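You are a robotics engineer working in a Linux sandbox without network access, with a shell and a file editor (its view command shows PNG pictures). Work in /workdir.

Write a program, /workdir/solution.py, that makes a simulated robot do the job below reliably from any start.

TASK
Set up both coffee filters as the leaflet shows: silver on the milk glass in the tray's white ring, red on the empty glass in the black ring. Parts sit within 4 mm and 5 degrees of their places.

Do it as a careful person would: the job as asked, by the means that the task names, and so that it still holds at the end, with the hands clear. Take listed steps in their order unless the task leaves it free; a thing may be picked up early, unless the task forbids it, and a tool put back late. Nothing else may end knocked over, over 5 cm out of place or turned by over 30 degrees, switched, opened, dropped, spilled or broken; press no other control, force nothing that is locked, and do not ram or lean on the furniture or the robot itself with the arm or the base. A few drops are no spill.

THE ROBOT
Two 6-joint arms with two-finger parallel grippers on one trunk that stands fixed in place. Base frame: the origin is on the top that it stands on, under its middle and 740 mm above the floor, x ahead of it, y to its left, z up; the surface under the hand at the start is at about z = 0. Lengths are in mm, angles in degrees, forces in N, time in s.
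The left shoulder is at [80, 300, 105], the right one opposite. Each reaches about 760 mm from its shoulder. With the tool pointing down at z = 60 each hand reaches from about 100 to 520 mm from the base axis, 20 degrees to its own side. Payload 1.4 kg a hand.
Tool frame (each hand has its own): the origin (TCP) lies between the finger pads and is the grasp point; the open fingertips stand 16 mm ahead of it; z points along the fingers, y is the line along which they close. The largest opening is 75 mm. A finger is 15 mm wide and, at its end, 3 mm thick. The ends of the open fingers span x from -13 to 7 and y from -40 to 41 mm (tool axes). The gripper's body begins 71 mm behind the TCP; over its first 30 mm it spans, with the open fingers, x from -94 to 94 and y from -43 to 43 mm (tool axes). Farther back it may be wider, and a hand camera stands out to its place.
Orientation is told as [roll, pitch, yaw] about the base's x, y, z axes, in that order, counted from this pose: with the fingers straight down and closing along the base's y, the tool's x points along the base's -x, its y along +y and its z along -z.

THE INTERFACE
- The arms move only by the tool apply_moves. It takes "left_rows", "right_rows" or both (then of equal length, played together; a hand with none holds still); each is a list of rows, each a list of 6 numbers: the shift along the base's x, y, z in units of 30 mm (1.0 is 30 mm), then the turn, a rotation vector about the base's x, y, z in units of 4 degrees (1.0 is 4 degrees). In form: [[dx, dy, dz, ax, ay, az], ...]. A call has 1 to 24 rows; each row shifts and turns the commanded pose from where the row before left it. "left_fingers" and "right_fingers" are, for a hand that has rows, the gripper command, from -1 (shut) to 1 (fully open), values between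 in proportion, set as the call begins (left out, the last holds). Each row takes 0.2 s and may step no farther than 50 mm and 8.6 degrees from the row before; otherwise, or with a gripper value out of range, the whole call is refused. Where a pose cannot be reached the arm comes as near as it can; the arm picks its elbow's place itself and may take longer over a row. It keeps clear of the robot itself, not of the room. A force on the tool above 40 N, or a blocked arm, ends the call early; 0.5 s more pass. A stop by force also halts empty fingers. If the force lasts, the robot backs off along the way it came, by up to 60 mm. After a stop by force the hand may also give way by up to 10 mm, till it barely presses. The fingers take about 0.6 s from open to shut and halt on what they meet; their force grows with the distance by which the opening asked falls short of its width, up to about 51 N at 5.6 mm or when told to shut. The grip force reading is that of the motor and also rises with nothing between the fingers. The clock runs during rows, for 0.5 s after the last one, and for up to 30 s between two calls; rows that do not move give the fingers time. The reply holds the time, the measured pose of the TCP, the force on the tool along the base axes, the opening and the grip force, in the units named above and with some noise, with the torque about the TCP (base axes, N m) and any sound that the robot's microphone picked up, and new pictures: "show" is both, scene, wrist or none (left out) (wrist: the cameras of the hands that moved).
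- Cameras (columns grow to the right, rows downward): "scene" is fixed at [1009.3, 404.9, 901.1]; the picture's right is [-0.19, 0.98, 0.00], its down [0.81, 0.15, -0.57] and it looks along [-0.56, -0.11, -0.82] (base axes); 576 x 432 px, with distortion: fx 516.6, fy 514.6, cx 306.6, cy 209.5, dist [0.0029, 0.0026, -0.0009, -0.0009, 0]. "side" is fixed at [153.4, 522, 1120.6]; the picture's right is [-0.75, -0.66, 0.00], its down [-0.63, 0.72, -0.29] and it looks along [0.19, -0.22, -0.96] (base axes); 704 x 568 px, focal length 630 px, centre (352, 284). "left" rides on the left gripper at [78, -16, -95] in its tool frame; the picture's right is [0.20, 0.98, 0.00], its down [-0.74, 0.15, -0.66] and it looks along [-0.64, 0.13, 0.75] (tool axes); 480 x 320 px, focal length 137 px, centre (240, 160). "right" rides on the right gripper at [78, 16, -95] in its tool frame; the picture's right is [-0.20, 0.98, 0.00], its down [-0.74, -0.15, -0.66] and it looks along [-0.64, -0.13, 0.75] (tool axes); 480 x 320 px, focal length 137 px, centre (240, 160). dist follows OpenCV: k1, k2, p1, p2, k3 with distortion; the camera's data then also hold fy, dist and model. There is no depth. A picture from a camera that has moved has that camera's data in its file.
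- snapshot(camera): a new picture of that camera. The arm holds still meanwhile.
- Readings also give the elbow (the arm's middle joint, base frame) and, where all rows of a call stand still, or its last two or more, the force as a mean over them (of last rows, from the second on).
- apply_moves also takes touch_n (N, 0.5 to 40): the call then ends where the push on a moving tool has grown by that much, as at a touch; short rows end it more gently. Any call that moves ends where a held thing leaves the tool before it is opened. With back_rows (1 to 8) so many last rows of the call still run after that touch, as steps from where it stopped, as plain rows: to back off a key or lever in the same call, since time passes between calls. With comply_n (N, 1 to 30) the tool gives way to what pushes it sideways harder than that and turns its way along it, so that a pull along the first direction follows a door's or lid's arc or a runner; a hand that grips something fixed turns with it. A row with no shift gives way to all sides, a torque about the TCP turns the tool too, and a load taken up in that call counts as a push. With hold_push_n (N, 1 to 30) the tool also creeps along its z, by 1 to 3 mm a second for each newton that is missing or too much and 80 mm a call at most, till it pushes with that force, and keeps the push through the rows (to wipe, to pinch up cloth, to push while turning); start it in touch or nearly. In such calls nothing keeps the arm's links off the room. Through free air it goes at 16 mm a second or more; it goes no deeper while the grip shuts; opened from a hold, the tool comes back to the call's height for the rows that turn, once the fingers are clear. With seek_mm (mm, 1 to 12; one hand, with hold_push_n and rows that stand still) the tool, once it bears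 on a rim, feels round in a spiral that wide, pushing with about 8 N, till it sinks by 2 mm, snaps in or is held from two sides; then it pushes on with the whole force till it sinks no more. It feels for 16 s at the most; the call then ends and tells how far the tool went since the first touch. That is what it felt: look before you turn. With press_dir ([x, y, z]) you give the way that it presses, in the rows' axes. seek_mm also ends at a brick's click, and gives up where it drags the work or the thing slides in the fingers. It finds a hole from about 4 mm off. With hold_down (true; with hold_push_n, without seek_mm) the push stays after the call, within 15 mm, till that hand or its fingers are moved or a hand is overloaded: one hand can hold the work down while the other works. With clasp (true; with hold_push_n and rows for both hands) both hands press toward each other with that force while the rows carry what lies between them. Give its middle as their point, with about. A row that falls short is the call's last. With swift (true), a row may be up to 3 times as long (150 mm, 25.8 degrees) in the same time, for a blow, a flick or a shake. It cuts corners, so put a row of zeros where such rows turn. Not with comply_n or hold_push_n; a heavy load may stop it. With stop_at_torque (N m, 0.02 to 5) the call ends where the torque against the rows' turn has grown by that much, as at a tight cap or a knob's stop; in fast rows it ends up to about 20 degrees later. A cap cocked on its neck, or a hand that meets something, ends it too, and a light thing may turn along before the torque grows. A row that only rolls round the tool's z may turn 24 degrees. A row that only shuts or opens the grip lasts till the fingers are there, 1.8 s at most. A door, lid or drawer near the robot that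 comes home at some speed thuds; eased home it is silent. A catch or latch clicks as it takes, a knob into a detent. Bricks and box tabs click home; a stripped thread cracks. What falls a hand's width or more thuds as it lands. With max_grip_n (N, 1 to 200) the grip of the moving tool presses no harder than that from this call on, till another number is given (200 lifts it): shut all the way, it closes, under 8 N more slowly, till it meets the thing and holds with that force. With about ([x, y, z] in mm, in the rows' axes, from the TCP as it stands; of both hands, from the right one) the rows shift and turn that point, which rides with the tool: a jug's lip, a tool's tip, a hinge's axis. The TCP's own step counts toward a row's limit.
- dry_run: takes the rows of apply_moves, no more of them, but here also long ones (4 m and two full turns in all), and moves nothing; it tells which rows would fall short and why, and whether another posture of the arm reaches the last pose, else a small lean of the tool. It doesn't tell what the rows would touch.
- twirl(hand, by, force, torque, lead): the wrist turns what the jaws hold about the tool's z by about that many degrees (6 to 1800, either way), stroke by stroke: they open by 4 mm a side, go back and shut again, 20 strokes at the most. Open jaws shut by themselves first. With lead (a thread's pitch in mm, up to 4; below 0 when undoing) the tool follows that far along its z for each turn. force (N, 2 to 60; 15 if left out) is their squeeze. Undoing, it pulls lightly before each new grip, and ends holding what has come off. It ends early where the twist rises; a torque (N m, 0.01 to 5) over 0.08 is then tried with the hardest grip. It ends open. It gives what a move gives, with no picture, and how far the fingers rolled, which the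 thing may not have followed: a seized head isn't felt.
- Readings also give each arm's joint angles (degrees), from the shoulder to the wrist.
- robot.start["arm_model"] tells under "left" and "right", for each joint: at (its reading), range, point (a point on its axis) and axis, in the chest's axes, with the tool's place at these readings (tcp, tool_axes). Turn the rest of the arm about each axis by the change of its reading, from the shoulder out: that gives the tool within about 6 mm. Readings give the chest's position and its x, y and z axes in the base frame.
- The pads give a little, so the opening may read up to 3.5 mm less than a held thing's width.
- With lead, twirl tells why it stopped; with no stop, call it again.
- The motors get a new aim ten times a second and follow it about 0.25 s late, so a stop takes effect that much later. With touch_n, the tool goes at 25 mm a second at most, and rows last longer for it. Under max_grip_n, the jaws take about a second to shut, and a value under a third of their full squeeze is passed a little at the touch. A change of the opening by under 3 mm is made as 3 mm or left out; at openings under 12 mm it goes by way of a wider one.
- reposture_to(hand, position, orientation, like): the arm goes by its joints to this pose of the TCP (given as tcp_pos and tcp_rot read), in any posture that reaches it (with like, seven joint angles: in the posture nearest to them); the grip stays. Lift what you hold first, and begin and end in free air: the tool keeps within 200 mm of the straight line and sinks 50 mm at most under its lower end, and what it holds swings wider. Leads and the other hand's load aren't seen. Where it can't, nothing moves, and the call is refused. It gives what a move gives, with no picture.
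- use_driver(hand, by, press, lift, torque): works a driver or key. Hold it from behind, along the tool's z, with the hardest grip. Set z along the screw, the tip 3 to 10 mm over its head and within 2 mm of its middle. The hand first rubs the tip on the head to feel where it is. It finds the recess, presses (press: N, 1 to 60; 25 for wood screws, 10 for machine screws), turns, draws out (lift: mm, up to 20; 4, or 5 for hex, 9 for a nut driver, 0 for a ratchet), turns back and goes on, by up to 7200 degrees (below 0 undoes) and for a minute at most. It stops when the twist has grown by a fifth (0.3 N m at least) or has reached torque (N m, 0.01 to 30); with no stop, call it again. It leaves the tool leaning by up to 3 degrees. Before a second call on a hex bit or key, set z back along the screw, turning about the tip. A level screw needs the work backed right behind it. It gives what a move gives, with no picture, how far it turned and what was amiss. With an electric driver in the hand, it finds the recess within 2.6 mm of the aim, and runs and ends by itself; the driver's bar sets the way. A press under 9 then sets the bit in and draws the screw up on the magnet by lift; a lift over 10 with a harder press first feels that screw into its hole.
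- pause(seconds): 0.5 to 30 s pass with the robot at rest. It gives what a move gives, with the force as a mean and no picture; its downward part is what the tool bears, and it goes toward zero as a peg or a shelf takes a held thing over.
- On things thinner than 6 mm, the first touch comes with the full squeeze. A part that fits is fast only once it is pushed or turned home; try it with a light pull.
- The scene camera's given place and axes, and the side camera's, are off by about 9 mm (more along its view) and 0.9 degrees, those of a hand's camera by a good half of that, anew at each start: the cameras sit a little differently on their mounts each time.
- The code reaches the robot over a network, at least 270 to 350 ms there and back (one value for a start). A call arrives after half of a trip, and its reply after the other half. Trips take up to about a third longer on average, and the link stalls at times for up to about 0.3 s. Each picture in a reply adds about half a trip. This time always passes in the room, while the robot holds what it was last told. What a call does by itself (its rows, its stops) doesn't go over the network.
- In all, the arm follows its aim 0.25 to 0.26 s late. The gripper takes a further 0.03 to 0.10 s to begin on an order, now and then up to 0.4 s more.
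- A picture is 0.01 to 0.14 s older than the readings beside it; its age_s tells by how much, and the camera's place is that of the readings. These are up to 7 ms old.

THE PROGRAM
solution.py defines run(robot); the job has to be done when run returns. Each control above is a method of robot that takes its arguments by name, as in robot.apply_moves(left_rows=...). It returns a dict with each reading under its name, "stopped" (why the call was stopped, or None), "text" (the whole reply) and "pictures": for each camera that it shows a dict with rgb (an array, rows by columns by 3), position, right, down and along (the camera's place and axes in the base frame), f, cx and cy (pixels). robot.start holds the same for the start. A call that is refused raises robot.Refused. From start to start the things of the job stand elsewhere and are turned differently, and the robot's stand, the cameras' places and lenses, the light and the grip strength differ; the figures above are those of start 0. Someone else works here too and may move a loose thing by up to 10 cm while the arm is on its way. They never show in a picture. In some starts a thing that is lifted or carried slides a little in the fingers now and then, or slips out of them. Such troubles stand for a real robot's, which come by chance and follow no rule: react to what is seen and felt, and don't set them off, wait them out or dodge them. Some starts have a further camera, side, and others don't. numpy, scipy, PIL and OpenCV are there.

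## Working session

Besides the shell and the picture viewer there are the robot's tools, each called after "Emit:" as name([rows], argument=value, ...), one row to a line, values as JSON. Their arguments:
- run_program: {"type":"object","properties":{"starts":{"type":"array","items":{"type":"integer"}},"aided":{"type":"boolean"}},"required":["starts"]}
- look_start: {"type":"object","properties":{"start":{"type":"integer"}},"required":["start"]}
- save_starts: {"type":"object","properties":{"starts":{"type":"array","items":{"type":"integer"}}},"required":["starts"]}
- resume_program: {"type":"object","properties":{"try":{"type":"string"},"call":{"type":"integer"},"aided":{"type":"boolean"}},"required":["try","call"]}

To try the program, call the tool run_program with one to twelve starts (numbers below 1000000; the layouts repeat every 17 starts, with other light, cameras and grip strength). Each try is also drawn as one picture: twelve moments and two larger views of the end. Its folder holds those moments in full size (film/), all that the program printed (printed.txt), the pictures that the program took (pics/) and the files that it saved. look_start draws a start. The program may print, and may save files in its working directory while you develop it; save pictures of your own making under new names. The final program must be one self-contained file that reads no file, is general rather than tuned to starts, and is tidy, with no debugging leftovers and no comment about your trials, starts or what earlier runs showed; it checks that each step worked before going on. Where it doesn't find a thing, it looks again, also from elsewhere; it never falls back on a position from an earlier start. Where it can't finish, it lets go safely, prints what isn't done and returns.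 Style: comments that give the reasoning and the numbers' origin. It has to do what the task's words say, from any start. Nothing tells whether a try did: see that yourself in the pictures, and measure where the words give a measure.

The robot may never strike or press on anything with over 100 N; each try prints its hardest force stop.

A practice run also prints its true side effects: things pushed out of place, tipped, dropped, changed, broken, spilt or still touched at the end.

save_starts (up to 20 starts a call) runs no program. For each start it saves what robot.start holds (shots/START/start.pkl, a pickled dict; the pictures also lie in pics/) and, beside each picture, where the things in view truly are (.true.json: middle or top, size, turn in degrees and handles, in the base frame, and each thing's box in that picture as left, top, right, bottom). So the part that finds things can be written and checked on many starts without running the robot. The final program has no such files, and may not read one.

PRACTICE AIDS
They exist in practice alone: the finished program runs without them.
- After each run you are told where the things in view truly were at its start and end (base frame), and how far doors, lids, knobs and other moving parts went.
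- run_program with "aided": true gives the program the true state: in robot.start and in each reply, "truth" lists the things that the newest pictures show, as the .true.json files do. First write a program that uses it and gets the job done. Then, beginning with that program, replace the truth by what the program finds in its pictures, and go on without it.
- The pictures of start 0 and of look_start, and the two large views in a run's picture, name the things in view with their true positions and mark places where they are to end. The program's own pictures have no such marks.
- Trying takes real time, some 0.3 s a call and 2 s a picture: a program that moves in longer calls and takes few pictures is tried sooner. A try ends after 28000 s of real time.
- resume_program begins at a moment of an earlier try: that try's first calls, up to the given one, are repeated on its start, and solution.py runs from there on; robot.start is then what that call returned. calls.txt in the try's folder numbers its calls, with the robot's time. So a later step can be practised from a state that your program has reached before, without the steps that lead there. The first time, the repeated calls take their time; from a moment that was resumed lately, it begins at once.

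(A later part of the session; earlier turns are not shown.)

```bash
cd /workdir && cat src/g_job.py
```

```text
# ---------------------------------------------------------------------------------------
# The job.
# ---------------------------------------------------------------------------------------
# Poses to look from: tilt, distance from the foot, height, outward azimuth, swing of the hand.
# The first ones are tucked in and turned inward, since the wall may be close by on the outside.
TUCKED_VIEWS = [(0, 190, 150, -20, 0), (0, 215, 150, -25, 50), (0, 215, 150, -45, -50), (0, 205, 150, -72, 0),
                (25, 235, 230, -70, 0), (25, 235, 230, -25, 0)]
WIDE_VIEWS = [(25, 290, 232, -55, 12), (30, 480, 200, -40, 0), (30, 480, 200, -10, 0), (30, 480, 200, 15, 0),
              (30, 480, 200, 42, 0), (25, 290, 232, 26, 12), (25, 290, 232, -6, -12), (0, 205, 150, 10, 0),
              (0, 230, 150, 35, -50), (0, 205, 150, 70, 0), (25, 290, 232, 58, 0)]
EMPTY = 3.0          # shut fingers that read less hold nothing: the thinnest stem is 6 mm thick


def view_pose(arm, tilt, radius, height, azimuth, swing):
    position = foot(arm.side) + turn(2, arm.side * azimuth) @ [radius, 0, height]
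    return inverse(arm.side, position, attitude(arm.side * (azimuth + swing), tilt))


def upright(arm):
    """The tool's axes, turned just enough to stand what it holds upright."""
    axes = arm.tool(arm.q)[1]
    return Rotation.align_vectors([UP], [axes @ arm.held.axis])[0].as_matrix() @ axes


def centred(view, point, leeway):
    """The point, moved level until it lies within the leeway of the plane midway between the pads."""
    closing = view.axes[:, 1]
    off = (point - view.tcp) @ closing
    return point - closing * [1, 1, 0] * (off - np.clip(off, -leeway, leeway))


class Job:
    def __init__(self, robot):
        self.hands, self.room = Hands(robot), Room()
        self.arms, self.marks, self.planner = self.hands.arms, self.room.marks, Planner(self.hands.arms, self.room)
        self.chance = np.random.default_rng(0)
        self.retired = []            # marks of places that things have left; they still calibrate
        self.attempt = None          # the arm that is down at a part or a seat, and its readings there
        self.done = set()            # parts that have been found to sit well
        self.unfound = set()         # things that a whole search has not turned up
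        self.resettings = Counter()  # how often each part has been found to sit badly
        for arm in self.arms:
            self.room.parking[arm] = view_pose(arm, *TUCKED_VIEWS[-1])

    # ----- getting about -----

    def clear_way(self, arm):
        for other in self.arms:
            if other is not arm and np.abs(other.q - self.room.parking[other]).max() > 3:
                self.park(other)

    def travel(self, arm, goal, look=False):
        self.clear_way(arm)
        for _ in range(3):           # each try draws other poses to pass through
            route = self.room.route(arm, goal, self.chance)
            if route is not None:
                break
        else:
            raise Setback(f'the {arm.name} arm has no clear way')
        log('   route', arm.name, len(route))  # DEV
        for q in route[:-1]:
            self.hands.glide(arm, q)
        return self.hands.glide(arm, goal, look)

    def park(self, arm):
        self.hands.play(arm, [arm.aim], SHUT)
        self.travel(arm, self.room.parking[arm])

    # ----- looking -----

    def set_mark(self, name, mark):
        if name in self.marks:
            self.retired.append(self.marks.pop(name))
        if mark:
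            self.marks[name] = mark
        else:
            self.done.discard(name)

    def renew(self, mark):
        """Sets earlier sightings aside, for a thing that may have been nudged."""
        self.set_mark(mark.name, Mark(mark.name, mark.place, mark.level, mark.seat, mark.sunk))

    def hidden(self, mark):
        """Whether a thing is too far under or inside another one to be measured."""
        return any(mark.name == (other.name if other.name.endswith('tamper') else other.seat)
                   for other in self.marks.values() if other.seat)

    def observe(self, *views):
        """Measures every thing that shows, and refits the map and the arms' errors."""
        for view in views:
            view.place(view.arm.held).develop(view.arm.table)
            for name, mark in list(self.marks.items()):
                fit = None if self.hidden(mark) else measure(view, mark)
                if fit:
                    mark.add(fit)
                elif not mark.seat and name in PARTS and norm(mark.place - view.eye) < 380:
                    self.follow(view, mark)
        adjust(self.arms, [*self.marks.values(), *self.retired], (5, 2.5))
        for view in views:
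            view.place(view.arm.held)
        return views[0]

    def follow(self, view, mark):
        """A part that does not show at its mark may have been moved, by 100 mm at most, and
        show plainly nearby."""
        others = [other for other in self.marks.values() if other is not mark]
        for place, score, share in view.guesses(mark.name, 1):
            plain, nearby = score > 0.68 and share > 0.75, 8 < norm(place - mark.place) < 140
            if plain and nearby and has_room(mark.name, place, others):
                log('MOVED', mark.name, mark.place, place, score, share)  # DEV
                self.set_mark(mark.name, Mark(mark.name, place, 0))
                self.marks[mark.name].add(view.fit(mark.name, place))

    def look_from(self, arm, poses):
        """Views from those of the poses that are safe to go to."""
        views = []
        for q in poses:
            if in_range(q) and self.room.clearance(arm, q, arm.width)[0] > 20:
                with suppress(Setback):              # the other poses will do
                    views.append(self.travel(arm, q, True).develop(arm.table))
        return views

    def survey(self):
        """Finds the leaflet and the wall from tucked poses, then everything else."""
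        views = []
        for arm in self.arms:
            self.hands.play(arm, [arm.aim], SHUT)
            self.hands.glide(arm, view_pose(arm, 0, 190, 150, -arm.q[0], 0))
            self.hands.glide(arm, view_pose(arm, *TUCKED_VIEWS[0]))
        for arm in self.arms:
            tucked = [self.hands.glide(arm, view_pose(arm, *pose), True) for pose in TUCKED_VIEWS]
            arm.table = np.median([view.table_tint() for view in tucked], axis=0)
            views += [view.develop(arm.table) for view in tucked]
        self.find_room(views)
        for arm in self.arms:
            # An idle arm waits above the height of a finished filter, as far out as the wall allows.
            for azimuth in range(-15, 61, 5):
                q = view_pose(arm, 40, 250, 290, azimuth, 0)
                if self.room.clearance(arm, q, SHUT)[0] < 30:
                    break
                self.room.parking[arm] = q
            self.hands.glide(arm, self.room.parking[arm])
        for arm in self.arms:
            views += self.look_from(arm, [view_pose(arm, *pose) for pose in WIDE_VIEWS])
        if not self.find_room(views) or not self.take_stock(views, list(SHAPES)):
            raise Setback('the leaflet or the parts do not show')
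        log('survey', len(views), self.room.leaflet, self.room.wall, {n: round(m.score, 2) for n, m in self.marks.items()})  # DEV
        self.planner.bare = {name: bare_spots(views, shape.radius + 25) for name, shape in PARTS.items()}

    def find_room(self, views):
        """Places the leaflet and the wall, and tells whether the leaflet showed plainly."""
        first_calibration(self.arms, views)
        leaflet, merit = find_leaflet([view.place() for view in views])
        log('LEAFLET', merit)  # DEV
        sheet = leaflet_points((-215, 215), (0, 300)) @ turn(2, leaflet[2]).T + leaflet * [1, 1, 0]
        for view in views:           # it hides a stretch of the table's edge
            view.cover(sheet)
        self.room.leaflet, self.room.wall = leaflet, find_wall(views, leaflet)
        for view in views:
            view.place()
        return merit > 0.6           # of 2: one for the paper and one for its edges

    def take_stock(self, views, names):
        """Gives new marks to those of the named things that the views show."""
        found = identify(views, names, [mark for name, mark in self.marks.items() if name not in names])
        for name, mark in found.items():
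            self.set_mark(name, mark)
        for tolerances in ((5, 2.5, 2.5), (2.5, 2.5)):
            for mark in found.values():
                mark.sightings = []
                for fit in filter(None, (measure(view, mark) for view in views)):
                    mark.add(fit)
            adjust(self.arms, [*self.marks.values(), *self.retired], tolerances)
            for view in views:
                view.place()
        return found

    def look_at(self, arm, points):
        """Views of these points from where the arm is and from three more sides."""
        self.clear_way(arm)
        view = self.hands.rest(arm, look=True).develop(arm.table)
        return [view] + self.look_from(arm, self.planner.vantages(arm, points, 3, view, self.chance))

    def look_round(self, arm, mark):
        return self.look_at(arm, mark.middle + circle(mark.shape.radius + 8, 0, np.arange(0, 360, 45)))

    def nearest_arm(self, place):
        return min(self.arms, key=lambda arm: norm(place - foot(arm.side)))

    def search(self, name):
        """Looks for a thing that has no mark: round its last place first, then all over the table."""
        names = list(RINGS) if name in RINGS else [name]
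        last = [mark.place * [1, 1, 0] for mark in self.retired if mark.name == name][-1:]
        for centre in last + list(self.chance.permutation(box_corners((200, 500), (-550, -200, 200, 550), [0]))):
            arm = self.nearest_arm(centre)
            self.hands.rest(arm, SHUT)
            views = self.look_at(arm, centre + box_corners(*[np.arange(-100, 101, 50)] * 2, [20]))
            self.observe(*views)
            found = self.take_stock(views, names)
            log('SEARCH', name, centre, len(views), {n: (m.place, m.score) for n, m in found.items()})  # DEV
            if name in found:
                return
        self.unfound.add(name)
        if name in PARTS and name != self.next_part():
            return
        if name in PARTS and seat_of(name) in self.marks:
            self.set_mark(name, self.seated(name))   # it is nowhere else, so its seat is looked at next
        raise Setback(f'the {name} does not show anywhere on the table')

    def lose(self, mark):
        """A thing in a seat is then looked at from several sides; any other is searched for."""
        if mark.seat and mark.checked:
            self.renew(mark)
        else:
            self.set_mark(mark.name, None)
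        raise Setback(f'the {mark.name} is not where it was')

    def remeasure(self, mark, views):
        """Measures a thing afresh in views from several sides, and returns its new mark."""
        self.renew(mark)
        self.observe(*views)
        mark = self.marks[mark.name]
        mark.checked = bool(mark.sightings)
        return mark

    def make_sure(self, mark):
        """Looks round a thing that is about to be taken or to take another, if its mark is in doubt."""
        mark = self.remeasure(mark, self.look_round(self.nearest_arm(mark.place), mark))
        log('SURE', mark.name, mark.place, len(mark.sightings))  # DEV
        if not mark.checked:
            self.lose(mark)

    def locate(self, view, mark, reach=3.0):
        """Where a thing lies by this close view, in which the arm's errors cancel; None if not
        there.  The hand hides much of it, and bare table scores under 0.2."""
        fit = measure(view, mark, 0 if mark.seat else reach, share=0.35, least=0.3)
        SHOTS.append(('locate', view, mark.name, fit.place if fit else mark.place, fit.axis if fit else UP, view.open.copy()))  # DEV
        if not fit:
            log('  locate', mark.name, mark.place, None)  # DEV
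            return None
        # A thing on the table may have been nudged, which shows plainly across the line of sight.
        # One in a seat is known to about 0.6 mm, so a fit farther off has caught the wrong edges.
        off, sight = fit.middle - mark.middle, unit(mark.middle - view.eye)
        across = norm(np.cross(off, sight))
        spread = 0.6 if mark.seat else 0.7 + across / 2
        spreads = np.array([spread, spread, 0.4 + spread * (abs(sight[2]) < 0.3)])
        stray = mark.seat and (across > 1.6 or norm(off) > 3)
        log('  locate', mark.name, mark.place, off, fit.quality, fit.share, '->', fused([] if stray else [fit], mark.middle, spreads) - mark.middle)  # DEV
        return fused([] if stray else [fit], mark.middle, spreads) - mark.shape.middle * UP

    def track(self, view):
        """Follows the held part, which may slide down or swivel between the pads.  Returns by how
        many mm it has changed its pose."""
        arm, held = view.arm, view.arm.held
        part, height = kind_of(held.name), SHAPES[held.name].middle
        if arm.width < EMPTY:
            raise Setback(f'the {held.name} has slipped out')
        if held.askew or not view.develop(arm.table).moved_since(held.view, held):
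            return 0
        axis, bias, pads = view.axes @ held.axis, view.axes @ held.bias, view.tcp + view.axes @ held.pads
        middle, closing = view.tcp + view.axes @ held.place + height * axis, view.axes[:, 1]
        shifts = box_corners((-3, 0, 3), (-1, 0, 1), np.arange(-18, 9)) @ np.array([np.cross(closing, UP), closing, UP])
        leans = np.outer(np.arange(-9, 10, 3), closing)
        fit = view.place().best_pose(held.name, middle + bias, axis, 0, shifts, leans, pads)
        SHOTS.append(('track', view, held.name, fit.place, fit.axis, view.open.copy()))  # DEV
        swivel, before = Rotation.align_vectors([fit.axis], [axis])[0], middle
        # Less than this is the noise of the fit, which is greater for the small parts.
        if fit.quality > 0.4 and swivel.magnitude() > np.radians(1.5 if part.width > 20 else 4):
            axis, middle = fit.axis, pads + swivel.apply(middle - pads)
        slide = norm(np.cross(fit.middle - bias - middle, unit(middle - view.eye)))
        if fit.quality > 0.4 and slide > 0.4:
            middle = fused([fit], middle + bias, np.array([0.25, 0.25, 2]) * slide) - bias
        change = norm(middle - before) + 25 * norm(axis - view.axes @ held.axis)
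        log('  track', held.name, 'w', arm.width, (fit.middle - bias - before) @ view.lens.T, 'lean', swivel.as_rotvec(degrees=True) @ view.axes, fit.quality, fit.share, '->', middle - before if change > 0.01 else 0)  # DEV
        held.place, held.axis = (middle - height * axis - view.tcp) @ view.axes, axis @ view.axes
        held.view = view.place(held)
        return change

    # ----- taking and setting down -----

    def lower(self, arm, point, target, within):
< truncated lines 284-290 >
...int(arm.q, point) - target)[2]
            if -3.5 < short < 1.5:                           # a little low is harmless, as the arm is soft
                break
        log('  lowered', arm.point(arm.q, point) - target)  # DEV
        return short

    def rise(self, arm, height):
        self.hands.glide(arm, arm.raised(arm.q, np.zeros(3), height), free=False)

    def take(self, pick):
        """Looks from above, comes down to 7 mm over the grip, looks again, and grips and lifts."""
        arm, mark, pads = pick.arm, pick.mark, pick.held.pads
        name, part = mark.name, kind_of(mark.name)
        self.travel(arm, pick.hover)
        known = dict(self.marks)
        view = self.observe(self.hands.rest(arm, part.opening, True))
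        if self.marks != known:
            return                                   # something has been moved: plan anew
        place = self.locate(view, mark, 8)
        if place is None:
            self.lose(mark)
        self.attempt = arm, pick.at
        q = arm.joints_for(place - pick.axes @ pick.held.place, pick.axes)
        self.hands.glide(arm, arm.raised(q if in_range(q) else pick.at, pads, 7))
        place = self.locate(self.observe(self.hands.rest(arm, look=True)), mark)
        if place is None or self.marks.get(name) is not mark:
            raise Setback(f'the {name} does not show between the fingers')
        self.lower(arm, pads, place + part.height * UP, 1.0)
        self.hands.line_up(arm, pads, place + part.height * UP, 1.0, shoulder=False)
        log('  trimmed', arm.point(arm.q, pads) - place - part.height * UP)  # DEV
        view = self.hands.rest(arm, 0, True).develop(arm.table)
        log('  shut', arm.width)  # DEV
        # The pads give by up to 3.5 mm, and a rolled hand holds a knob aslant.
        if not part.width - 5 < arm.width < part.width + 4 + pick.roll / 5:
            self.hands.rest(arm, min(part.opening, arm.width + 24))
            self.renew(mark)
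            raise Setback(f'the fingers missed the {name}')
        # The part has not been lifted yet, so its height is known, and the pads have centred it.
        # With these the picture tells how it lies in the hand.
        place = centred(view, place + part.height * UP, 0) - part.height * UP
        fit = view.fit(name, view.best_near(name, place, 4 if pick.roll else 0.5, 0)[0], sunk=0)
        middle = fused([fit] * bool(fit.quality > 0.45), place + mark.shape.middle * UP, (1.0, 1.0, 0.3))
        middle = middle if pick.roll else centred(view, middle, 0.4)
        SHOTS.append(('shut', view, name, fit.place, fit.axis, view.open.copy()))  # DEV
        # bias is what the fit errs by in this view; a part that is askew or not sure goes to the table.
        arm.held = SimpleNamespace(name=name, place=(middle - mark.shape.middle * UP - view.tcp) @ view.axes,
                                   axis=UP @ view.axes, bias=(fit.middle - middle) @ view.axes, view=view,
                                   pads=pads, home=mark, askew=pick.roll > 0, sure=True)
        log('  held', arm.held.place - pick.held.place, 'bias', arm.held.bias, fit.quality, fit.share)  # DEV
        self.set_mark(name, None)
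        self.rise(arm, 12 + (mark.sunk or 0))
        self.track(self.hands.glide(arm, pick.hover, True))

    def let_go(self, arm, hover):
        """Opens just enough, and rises straight out from round the part."""
        part = kind_of(arm.held.name)
        arm.held = None
        self.hands.rest(arm, min(part.opening, part.width + 12))
        self.rise(arm, 15)
        self.hands.glide(arm, hover)

    def set_on_table(self, arm, server):
        """Sets the held part down for the server to take, and looks where it has come to stand."""
        held = arm.held
        put, spot = self.planner.stage(arm, upright(arm), server)
        log('STAGE', held.name, spot, put.gap, put.at)  # DEV
        view, known = self.travel(arm, put.hover, True), dict(self.marks)
        change = self.track(view)
        self.observe(view)
        if change > 5 or self.marks != known:
            return                                   # something has changed: plan anew
        q = arm.joints_for(spot - put.axes @ held.place, put.axes)
        self.track(self.hands.glide(arm, arm.raised(q if in_range(q) else put.at, held.place, 12), True))
        lowest = min(skin(held), key=lambda point: arm.point(arm.q, point)[2])
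        self.lower(arm, lowest, arm.point(arm.q, lowest) * [1, 1, 0] - 0.5 * UP, 5)
        view = self.hands.rest(arm, look=True)  # DEV
        SHOTS.append(('table', view, held.name, arm.point(arm.q, held.place), view.axes @ held.axis, view.open.copy()))  # DEV
        self.set_mark(held.name, Mark(held.name, arm.point(arm.q, held.place) * [1, 1, 0], 0))
        self.let_go(arm, put.hover)
        self.observe(*self.look_round(arm, self.marks[held.name]))

    def seated(self, name):
        """The mark of a part that is thought to sit in its seat.  From above, a tamper shows
        down to 20 mm over its disc."""
        part, base = kind_of(name), self.marks[seat_of(name)]
        level = base.level + part.level
        return Mark(name, base.place * [1, 1, 0] + level * UP, level, base.name, min(part.depth, 20))

    def set_in_seat(self, arm, put, base, ring):
        """Measures the seat, lines the held part up 11 mm over the rim, and lowers it in."""
        held, part = arm.held, kind_of(arm.held.name)
        view = self.travel(arm, put.hover, True)
        if self.track(view) > 2:
            return                                   # it lies differently in the hand now: plan anew
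        place = self.locate(self.observe(view), base, 8)
        if place is None:
            held.sure = False
            self.lose(base)
        # Aim a little toward the ring's axis, so that the errors do not add up along the stack.
        inward = (ring.place - base.place) * [1, 1, 0]
        seat = place + (part.level + part.short) * UP + unit(inward) * min(norm(inward), part.play)
        self.attempt, entry = (arm, put.at), seat + part.depth * UP
        q = arm.joints_for(seat - put.axes @ held.place, put.axes)
        q = arm.steered(q if in_range(q) else put.at, held.place, entry)
        self.hands.glide(arm, arm.raised(q, held.place, 11))
        self.hands.line_up(arm, held.place, entry, 0.5)
        view = self.hands.rest(arm, look=True)
        SHOTS.append(('entry', view, base.name, place, UP, view.open.copy()))  # DEV
        if self.track(view) > 6:
            raise Setback(f'the {held.name} has shifted in the hand')
        # The shoulder swings the part on an arc, so the wrist lines it up anew every 7.5 mm.  A part
        # that stays more than half a plug's length (3.5 mm) too high has met the rim.
        for height in np.linspace(-0.5, part.depth - 4, int(part.depth / 7.5) + 1)[::-1]:
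            short = self.lower(arm, held.place, seat + height * UP, 0.5)
            if short > 3.5 or arm.width < EMPTY:
                held.sure = False
                self.renew(base)
                view = self.hands.rest(arm, look=True)  # DEV
                SHOTS.append(('blocked', view, base.name, place, UP, view.open.copy()))  # DEV
                raise Setback(f'the {held.name} has not gone into the {base.name}')
        view = self.hands.rest(arm, look=True)  # DEV
        SHOTS.append(('down', view, base.name, place, UP, view.open.copy()))  # DEV
        self.set_mark(held.name, self.seated(held.name))
        self.let_go(arm, put.hover)

    def inspect(self, mark, base, ring):
        """Checks in views from several sides that a part sits in its seat, within the 4 mm and 5
        degrees asked for.  A part that rests on a rim leans by 7 degrees or more."""
        views = self.look_round(self.nearest_arm(mark.place), mark)
        leans, fits = box_corners(*[np.arange(-12, 13, 4)] * 2, [0]), []
        for view in views:
            across = unit(np.cross(mark.middle - view.eye, UP))
            shifts = box_corners(np.arange(-8, 9), [0], np.arange(-8, 14)) @ np.array([across, across, UP])
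            fit = view.best_pose(mark.name, mark.middle, UP, mark.sunk, shifts, leans, mark.middle)
            SHOTS.append(('inspect', view, mark.name, fit.place, fit.axis, view.open.copy()))  # DEV
            log('  inspect', fit.middle - mark.middle, np.degrees(fit.axis[:2]), fit.quality, fit.share, norm(fit.middle - view.eye))  # DEV
            if fit.quality > 0.45 and fit.share > 0.5 and norm(fit.middle - view.eye) < 260:
                fits.append(fit)
        if not fits:
            self.set_mark(mark.name, None)
            raise Setback(f'the {mark.name} does not show in the {base.name}')
        place = fused(fits, mark.middle, (5, 5, 3)) - mark.shape.middle * UP
        lean = np.degrees(norm(np.median([fit.axis[:2] for fit in fits], axis=0)))
        # Of the tamper only the knob shows, which tells its height roughly and no lean; but once
        # it is inside the chamber its flat disc can only come to lie flat.
        tamper, high = mark.name.endswith('tamper'), place[2] - mark.level
        sits = high < 7 if tamper else high < 4 and lean < 4.5
        log('PLACED', mark.name, 'base', (place - base.place)[:2], 'high', place[2] - mark.level, 'lean', lean, len(fits), sits)  # DEV
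        if sits:
            mark.place = fused(fits, mark.middle, (5, 5, 0.5)) - mark.shape.middle * UP
            self.remeasure(base if tamper else mark, views)
            mark = self.marks[mark.name]
        else:
            mark.place, mark.level, mark.sightings = place, place[2], []
        # The tamper and the lid are centred by the chamber, so they cannot be set any better.  The
        # others may be 2.5 mm off, which leaves 1.5 for the measuring; after a resetting a little more.
        off = norm((mark.place - ring.place)[:2]) * (kind_of(mark.name).width > 20)
        mark.amiss = not sits or off > 2.5 + 0.5 * self.resettings[mark.name]
        log('RING', (mark.place - ring.place)[:2], 'AMISS' if mark.amiss else '')  # DEV
        if mark.amiss:
            self.resettings[mark.name] += 1
        else:
            self.done.add(mark.name)

    # ----- the course of the job -----

    def next_part(self):
        return next((name for name in ORDER if name not in self.done), None)

    def work_on(self, name):
        """Does the one thing that the present state calls for to bring this part into its seat."""
        needed = name, seat_of(name), filter_of(name)['ring']
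        mark, base, ring = map(self.marks.get, needed)
        seat = base.place + kind_of(name).level * UP if base else None
        stack = ['tray'] + [key for key in filter_of(name).values() if key in self.marks and self.marks[key].seat]
        holder = next((arm for arm in self.arms if arm.held), None)
        # Things whose place is not known might be in the way, so each gets one search at once.
        missing = [key for key in SHAPES if key not in self.marks and (key in needed or key not in self.unfound)]
        if holder and not (base and ring and holder.held.sure):
            self.set_on_table(holder, None)
        elif holder:
            ready = holder.held.name == name and not holder.held.askew
            put = self.planner.seat(holder, upright(holder), holder.held, seat, stack) if ready else None
            if put:
                self.set_in_seat(holder, put, base, ring)
            else:
                self.set_on_table(holder, self.nearest_arm(seat))
        elif missing:
            self.search(missing[0])
        elif mark.seat and not mark.amiss:
            self.inspect(mark, base, ring)
        elif not base.checked and not mark.seat:
            self.make_sure(base)
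        else:
            pick = self.planner.pick(mark, seat, stack)
            log('MOUNT', pick.mark.name, self.hands.time, pick.arm.name, 'tilt', pick.tilt, pick.roll, 'gap', pick.gap, pick.cost, pick.at)  # DEV
            if pick.mark.sightings or pick.mark.seat:
                self.take(pick)
            else:
                self.make_sure(pick.mark)

    def carry_out(self):
        """Works until all parts are in place.  It gives up when the same setback comes for the
        fifth time, or when a part, which as a rule takes 3 to 7 passes, has taken 40."""
        passes, setbacks = Counter(), Counter()
        while (name := self.next_part()) and passes[name] < 40 and 5 not in setbacks.values():
            HOOK(self, name) if not passes[name] else 0  # DEV
            passes[name] += 1
            self.attempt = None
            try:
                if not self.marks:
                    self.survey()
                self.work_on(name)
            except Setback as setback:
                print(f'Setback: {setback}.')
                log('SETBACK', name, self.hands.time, setback)  # DEV
                setbacks[name, str(setback)] += 1
                self.recover()

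    def recover(self):
        """Notes where a part has slipped out, and draws the hand back out of what it was doing."""
        for arm in self.arms:
            if arm.held:
                with suppress(Setback):
                    self.hands.rest(arm, 0)          # fingers that have lost their load need time to meet
            if arm.held and arm.width < EMPTY:
                name, place, arm.held = arm.held.name, arm.point(arm.q, arm.held.place), None
                log('SLIPPED', name, place)  # DEV
                self.retired.append(Mark(name, place, 0))
                # Right above its seat it has most likely dropped in; else it will be searched for.
                if seat_of(name) in self.marks and norm((place - self.marks[seat_of(name)].place)[:2]) < 12:
                    self.set_mark(name, self.seated(name))
        if self.attempt:
            self.planner.failures.append(self.attempt)
            with suppress(Setback):
                self.rise(self.attempt[0], 40)

    def stand_down(self):
        """Puts back whatever is still in a hand, and parks both arms."""
        self.attempt = None
        for arm in sorted(self.arms, key=lambda arm: not arm.held):
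            for _ in range(6):
                try:
                    if not arm.held:
                        self.park(arm)
                        break
                    self.set_on_table(arm, None)
                except Setback as setback:
                    print(f'Setback: {setback}.')
                    self.recover()


def run(robot):
    job = Job(robot)
    job = HOOK(job, 'start')  # DEV
    try:
        job.carry_out()
        if not job.next_part():
            # The first lid is looked at once more: if it is still in place, so is all that bears it.
            job.done.remove(FILTERS[0]['lid'])
            job.carry_out()
    finally:
        job.stand_down()
    undone = [name for name in ORDER if name not in job.done]
    print(f'Not in place: {", ".join(undone)}.' if undone else 'Both filters are set up.')
```

```bash
cd /workdir && cat src/a_kin.py src/e_move.py
```

```text
"""Sets up two Vietnamese coffee filters on their glasses, in the leaflet's order.

The arms are soft and their readings are degrees off, while the seats leave only 1 to 4 mm of
play.  So all is measured with the hand cameras: the parts' outlines are fitted to the pictures,
and each such sighting refines both the map and a model of the arm's errors.  Just before a grip
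or an entry, the hand and its aim are measured in one close picture, in which what remains of
these errors cancels.  Each part is inspected in its seat before the next one is taken.

Lengths are in mm and angles in degrees.  q is an arm's joint readings, from the shoulder out.
"""
from collections import Counter
from contextlib import suppress
from dataclasses import dataclass
from functools import lru_cache
from types import SimpleNamespace

import cv2
import numpy as np
from scipy.sparse.csgraph import dijkstra
from scipy.spatial.transform import Rotation

# ---------------------------------------------------------------------------------------
# The arms.  Link lengths and joint ranges are those of arm_model.
# ---------------------------------------------------------------------------------------
SIDE = {'left': 1, 'right': -1}
# The ranges keep 3 degrees in reserve, and the elbow bent, since a straight arm cannot be steered.
LIMITS = np.array([[-145, 170], [-85, 115], [30, 172], [-85, 85], [5, 175], [-114, 114]])
UPPER_ARM, FOREARM = 264.0, np.array([245.0, 0, 60])
WRIST, HAND = np.array([0, 0, -74.0]), np.array([-44, 0, -166.3])
DOWN = np.diag([-1.0, 1, -1])           # the tool's axes with the fingers straight down
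UP = np.array([0.0, 0, 1])


def turn(axis, angle):
    """Rotation matrices about x, y or z (0, 1, 2) for any array of angles."""
    angle = np.radians(angle)
    i, j = (axis + 1) % 3, (axis + 2) % 3
    m = np.zeros(np.shape(angle) + (3, 3))
    m[..., axis, axis] = 1
    m[..., i, i] = m[..., j, j] = np.cos(angle)
    m[..., j, i] = np.sin(angle)
    m[..., i, j] = -np.sin(angle)
    return m


def twist(small):
    """Rotation matrices for small turns about x, y and z."""
    return turn(0, small[..., 0]) @ turn(1, small[..., 1]) @ turn(2, small[..., 2])


def apply(matrix, vector):
    return (matrix @ np.asarray(vector, float)[..., None])[..., 0]


def norm(vector):
    return np.linalg.norm(vector, axis=-1)


def unit(vector):
    return vector / np.maximum(norm(vector), 1e-9)[..., None]


def bearing(vector):
    return np.degrees(np.arctan2(vector[..., 1], vector[..., 0]))


def attitude(heading, tilt, roll=0.0):
    """Tool axes with the fingers raised by tilt from straight down, toward heading."""
    return turn(2, heading) @ turn(1, -np.asarray(tilt)) @ turn(2, roll) @ DOWN


def foot(side):
    return np.array([60.0, 300.0 * side, 0.0])


def forward(side, q):
    """TCP, tool axes, and a point on and the direction of each joint's axis."""
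    q = np.moveaxis(np.asarray(q, float), -1, 0)
    swing = turn(2, -side * q[0])
    shoulder = foot(side) + swing @ [20, 0, 105]
    elbow = shoulder + swing @ turn(1, q[1]) @ [0, 0, UPPER_ARM]
    wrist = elbow + swing @ turn(1, q[1] + q[2] - 90) @ FOREARM
    pitch = swing @ turn(1, q[1] + q[2] + q[3] - 180)
    knuckle = wrist + pitch @ WRIST
    hand = pitch @ turn(0, side * (q[4] - 90)) @ turn(2, side * q[5])
    across = swing[..., 1]
    points = np.stack([0 * elbow + foot(side), shoulder, elbow, wrist, knuckle, knuckle], -2)
    axes = np.stack([-side * swing[..., 2], across, across, across,
                     side * pitch[..., 0], side * hand[..., 2]], -2)
    return knuckle + hand @ HAND, hand @ DOWN, points, axes


def inverse(side, position, axes):
    """Joint angles (elbow up) for a tool pose; NaN where the arm is too short."""
    hand = axes @ DOWN
    knuckle = position - hand @ HAND - foot(side)
    swing = bearing(knuckle)
    m = turn(2, -swing) @ hand
    pitch = np.arctan2(m[..., 0, 2], m[..., 2, 2])
    out = norm(knuckle[..., :2]) - 20 - WRIST[2] * np.sin(pitch)
    up = knuckle[..., 2] - 105 - WRIST[2] * np.cos(pitch)
    fore = norm(FOREARM)
    cosine = (out ** 2 + up ** 2 - UPPER_ARM ** 2 - fore ** 2) / (2 * UPPER_ARM * fore)
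    bend = np.arccos(np.where(np.abs(cosine) < 1, cosine, np.nan))
    lift = np.arctan2(out, up) - np.arctan2(fore * np.sin(bend), UPPER_ARM + fore * cosine)
    elbow = bend + np.arctan2(FOREARM[2], FOREARM[0])
    return np.degrees(np.stack([
        -side * np.radians(swing), lift, elbow, pitch + np.pi - lift - elbow,
        np.pi / 2 - side * np.arcsin(np.clip(m[..., 1, 2], -1, 1)),
        side * np.arctan2(m[..., 1, 0], m[..., 1, 1])], -1))


def refined(side, q, position, axes):
    """Joint readings are rounded to 0.1 degrees; the reading of the tool's pose adds what was lost."""
    tcp, tool, points, directions = forward(side, q)
    slopes = np.c_[np.radians(np.cross(directions, tcp - points)), directions]
    misses = np.r_[position - tcp, Rotation.from_matrix(axes @ tool.T).as_rotvec(degrees=True)]
    return q + np.linalg.solve(slopes @ slopes.T + np.eye(6), slopes @ misses)


def in_range(q):
    return np.all((q > LIMITS[:, 0]) & (q < LIMITS[:, 1]), axis=-1)


def gravity_load(side, q, payload=0.0):
    """Torque of the links' weights about each joint (N m), from rough link masses (kg)."""
    _, tool, points, axes = forward(side, q)
    p = np.moveaxis(points, -2, 0)
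    links = [((p[1] + p[2]) / 2, 1.47), ((p[2] + p[3]) / 2, 0.98), (0.3 * p[3] + 0.7 * p[4], 0.47),
             (p[4] + 20 * tool[..., 2], 0.4), (p[4] + 75 * tool[..., 2], 0.5), (p[4] + 166 * tool[..., 2], payload)]
    load = np.zeros(np.shape(q))
    for last, (centre, mass) in enumerate(links, 1):
        torque = np.cross(centre[..., None, :] - points, [0, 0, -9.81e-3 * mass])
        load[..., :last + 1] += (torque * axes).sum(-1)[..., :last + 1]
    return load


# The readings come from the motors, so the true pose differs from them.  The difference is
# described by the numbers below, which are fitted to the pictures while the job is done.
# Each row: what it is, its usual value and its spread, both measured on this kind of arm.
OFFSET, SHIFT, LEAN = slice(0, 6), slice(6, 9), slice(9, 12)
CAMERA_SHIFT, CAMERA_TURN, SAG, PLAY = slice(12, 15), slice(15, 18), slice(18, 24), slice(24, 30)
USUAL, SPREAD = np.hstack([
    [[0] * 6, [0.5, 0.6, 0.6, 3, 2.5, 2.5]],                            # zero of each joint
    [[0] * 3, [15] * 3],                                                # place of the foot
    [[0, -0.9, 0], [0.4, 0.4, 0.3]],                                    # lean of the foot
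    [[0] * 3, [4] * 3],                                                 # camera on its mount
    [[0] * 3, [0.4] * 3],
    [[0, 0.05, 0.04, 0.4, 0.3, 0], [0.001, 0.03, 0.03, 0.2, 0.2, 0.001]],   # degrees per N m
    [[0.15, 0.03, 0.02, 0.02, 0.06, 0.07], [0.07, 0.03, 0.03, 0.04, 0.05, 0.05]]])  # gear play


class Arm:
    """What is known of one arm: its errors, and where it was last sent and last read."""

    def __init__(self, name):
        self.name, self.side = name, SIDE[name]
        self.errors = USUAL.copy()
        self.mount = np.array([78, -16 * self.side, -95.3])      # the camera as given, in tool axes
        along = unit(np.array([-0.6428, 0.1335 * self.side, 0.7544]))
        right = unit(np.cross(along, UP))
        self.lens = np.array([right, np.cross(along, right), along])
        self.q = self.width = None                               # the last readings
        self.aim = self.command = None                           # the last order, as joints and as a pose
        self.held = self.table = None                            # its load; the table's colour in its camera
        self.slack = np.zeros(6)                                 # the side each gear's play lies on
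        # Friction and bias of the unloaded joints, as is usual for them; each move refines both.
        self.friction, self.bias = np.array([0.53, 0.37, 0.45, 0.67, 0.69, 0.69]), np.zeros(6)
        self.moves = np.zeros(6)

    def lag(self, q):
        """A joint comes to rest short of its aim: by so much either way, about this middle.
        Its friction grows with its load, and it gives way to weight that the robot does not know of.
        The factors are degrees per N m, measured for each joint; only a glass (0.2 kg) weighs enough."""
        own = gravity_load(self.side, q)
        load = gravity_load(self.side, q, 0.2 if self.held and self.held.name.endswith('glass') else 0)
        return (self.friction + np.abs(load) * [0, 0.11, 0.11, 0.43, 0.33, 0],
                self.bias - own * [0, 0.02, 0.03, 0.09, 0.55, 0] - (load - own) * [0, 0.48, 0.34, 2, 1, 0])

    def true_joints(self, q, slack=0.0, errors=None):
        e = self.errors if errors is None else errors
        return q + e[..., OFFSET] + e[..., SAG] * gravity_load(self.side, q) + e[..., PLAY] * slack

    def stand(self, points, errors=None):
        """Moves points from where the foot is said to stand to where it does."""
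        e = self.errors if errors is None else errors
        return foot(self.side) + e[..., SHIFT] + apply(twist(e[..., LEAN]), points - foot(self.side))

    def tool(self, q, slack=0.0, errors=None):
        """True TCP and tool axes at readings q."""
        e = self.errors if errors is None else errors
        position, axes = forward(self.side, self.true_joints(q, slack, e))[:2]
        return self.stand(position, e), twist(e[..., LEAN]) @ axes

    def camera(self, q, slack=0.0, errors=None):
        """True place of the camera, and its right, down and along as rows."""
        e = self.errors if errors is None else errors
        position, axes = self.tool(q, slack, e)
        lens = self.lens @ np.swapaxes(axes @ twist(e[..., CAMERA_TURN]), -1, -2)
        return position + apply(axes, self.mount + e[..., CAMERA_SHIFT]), lens

    def joints_for(self, position, axes):
        """The readings at which the tool truly has this pose."""
        back = twist(self.errors[LEAN]).T
        position = foot(self.side) + apply(back, position - foot(self.side) - self.errors[SHIFT])
        true = inverse(self.side, position, back @ axes)
        q = true - self.errors[OFFSET]
        return q + true - self.true_joints(q)

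    def point(self, q, point):
        """Where a point given in tool axes truly is."""
        position, axes = self.tool(q, self.slack)
        return position + apply(axes, point)

    def raised(self, q, point, height):
        """The readings with the point that much higher by the shoulder alone."""
        lever = norm((self.point(q, point) - foot(self.side))[..., :2]) - 20
        return q - np.degrees(height / lever)[..., None] * np.eye(6)[1]

    def steered(self, q, point, target, shoulder=True):
        """The readings that bring the point to the target by the two wrist joints, which swing it,
        and the shoulder, which lowers it; what these cannot do is left undone."""
        joints = np.eye(6)[[1, 3, 4]] * [[shoulder], [1], [1]]
        for _ in range(3):           # Newton steps, damped so that a joint left out stays still
            here = self.point(q, point)
            slopes = (self.point(q + 0.01 * joints, point) - here) / 0.01
            q = q + np.linalg.solve(slopes @ slopes.T + 0.3 * np.eye(3), slopes @ (target - here)) @ joints
        return q


# ---------------------------------------------------------------------------------------
# Moving.  The joints stick and stop short of their aim, so each aim leads by the friction.
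# ---------------------------------------------------------------------------------------
class Setback(Exception):
    """A step did not go as planned; the job takes stock and tries it again."""


class Hands:
    def __init__(self, robot):
        self.robot, self.arms = robot, [Arm(name) for name in SIDE]
        self.read(robot.start)
        for arm in self.arms:
            arm.aim, arm.command = arm.q, forward(arm.side, arm.q)[:2]

    def read(self, reply):
        for arm in self.arms:
            roll, pitch, yaw = reply[f'{arm.name}_tcp_rot']
            q = refined(arm.side, np.delete(reply[f'{arm.name}_joint angles'], 2),       # one angle is a dummy
                        reply[f'{arm.name}_tcp_pos'], turn(2, yaw) @ turn(1, pitch) @ turn(0, roll) @ DOWN)
            if arm.q is not None:
                # A motor takes up its gear's play within the first 0.3 degrees after it turns back.
                arm.slack = np.clip(arm.slack - (q - arm.q) / 0.15, -1, 1)
            arm.q, arm.width = q, reply[f'{arm.name}_width']
        self.time = reply['time_s']  # DEV

    def play(self, arm, aims, opening=None, look=False):
        """Sends joint aims as rows; returns the hand camera's view if asked for."""
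        rows, (position, axes) = [], arm.command
        for to_position, to_axes in zip(*forward(arm.side, aims)[:2]):
            shift, spin = to_position - position, Rotation.from_matrix(to_axes @ axes.T).as_rotvec(degrees=True)
            count = int(max(norm(shift) / 49, norm(spin) / 8.5)) + 1     # a row may go 50 mm and 8.6 degrees
            # The robot keeps 0.1 mm and 0.01 degrees of a row; rounding here keeps the sum exact.
            shift, spin = np.round(shift / count, 1), np.round(spin / count, 2)
            position = position + count * shift
            axes = Rotation.from_rotvec(count * spin, degrees=True).as_matrix() @ axes
            rows += [[*shift / 30, *spin / 4]] * count
        order = {f'{arm.name}_rows': np.array(rows).tolist()}
        if opening is not None:
            order[f'{arm.name}_fingers'] = float(np.clip(opening / 37.5 - 1, -1, 1))
        try:
            reply = self.robot.apply_moves(**order, show='wrist' if look else 'none')
        except self.robot.Refused as refusal:
            raise Setback(f'a move was refused: {refusal}') from refusal
        before = arm.q  # DEV
        self.read(reply)
        arm.aim, arm.command = aims[-1], (position, axes)
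        MOVES.append((self.time, arm.name, arm.held and arm.held.name, before, np.array(aims), arm.q, reply[f'{arm.name}_contact_force']))  # DEV
        if reply['stopped'] or 'out of reach' in reply['text']:
            log('STOP', reply['text'][:300].split('time_s')[0], [l for l in reply['text'].split('\n') if 'reach' in l], arm.q, aims[-1])  # DEV
            arm.aim, arm.command = arm.q, forward(arm.side, arm.q)[:2]       # it goes on from where it got to
            raise Setback(reply['stopped'] or 'the arm could not reach its aim')
        return View(arm, reply['pictures'][arm.name]) if look else None

    def rest(self, arm, opening=None, look=False):
        """Stands still, for a picture or for the second or so in which the fingers move."""
        return self.play(arm, [arm.aim] * (1 if opening is None else 4), opening, look)

    def glide(self, arm, goal, look=False, free=True):
        """Goes to these readings, easing in and out.  What each joint then misses teaches its
        friction, unless the move may end in touch with something."""
        start, pose = arm.q, forward(arm.side, np.linspace(arm.q, goal, 9))
        turned = Rotation.from_matrix(pose[1][1:] @ np.swapaxes(pose[1][:-1], 1, 2)).magnitude()
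        # At most 32 mm and 6.5 degrees a row in the fastest part, well within what a row may do.
        rows = int(4 * np.pi * max(norm(np.diff(pose[0], axis=0)).max() / 32, np.degrees(turned).max() / 6.5)) + 3
        if rows > 19:                # with the rows that settle it, the move must fit into a call's 24
            self.glide(arm, (start + goal) / 2, free=free)
            return self.glide(arm, goal, look, free)
        way = np.sign(goal - start) * (np.abs(goal - start) > 0.05)
        eased = (1 - np.cos(np.pi * np.minimum(np.arange(1, rows + 3) / rows, 1))) / 2
        path = start + np.outer(eased, goal - start)
        friction, bias = arm.lag(path)
        # The last aim lies in the middle of the dead band, where the joints do not creep on.
        view = self.play(arm, [*(path + bias + way * friction), goal + bias[-1]], look=look)
        log('   glide', arm.name, rows, 'miss', arm.q - goal, 'mm', forward(arm.side, arm.q)[0] - pose[0][-1])  # DEV
        if free:
            moved = np.abs(goal - start) > 1
            arm.moves = arm.moves + moved
            # The usual values weigh as much as 10 moves; no move counts for less than one in 25.
            lesson = np.clip(goal - arm.q, -0.6, 0.6) * moved * np.maximum(1 / (arm.moves + 10), 0.04)
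            arm.bias, arm.friction = arm.bias + lesson, arm.friction + lesson * way
        return view

    def line_up(self, arm, point, target, within, shoulder=True):
        """Swings the wrist until the shoulder alone will bring the point to the target, and
        returns the readings for that.  An aim that is held for just one row moves a wrist joint
        by about 0.45 of what it has beyond the friction, and so in steps of 0.1 degrees."""
        wrist, urge = np.array([0, 0, 0, 1, 1, 0]), np.zeros(6)
        for _ in range(8):
            goal = arm.steered(arm.q, point, target, shoulder)
            change, before = (goal - arm.q) * wrist, arm.q
            if norm(arm.point(goal - change, point) - arm.point(goal, point)) < within:
                break
            change = change * (np.abs(change) > 0.05)
            if np.abs(change).max() > 0.7:           # more than the friction: a plain move does it
                self.glide(arm, arm.q + change, free=False)
                continue
            friction, bias = arm.lag(before)
            pulse = np.sign(change) * (1.1 * friction + 0.2 + urge) + change / 0.5
            self.play(arm, before + bias + [pulse, change, change])
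            urge = (urge + 0.2) * ((arm.q - before) * change < 0.4 * change ** 2)     # it stuck: urge it on
            log('   pulse', change[3:5], 'did', arm.q - before)  # DEV
        goal = arm.steered(arm.q, point, target, shoulder)
        return goal - (goal - arm.q) * wrist
```

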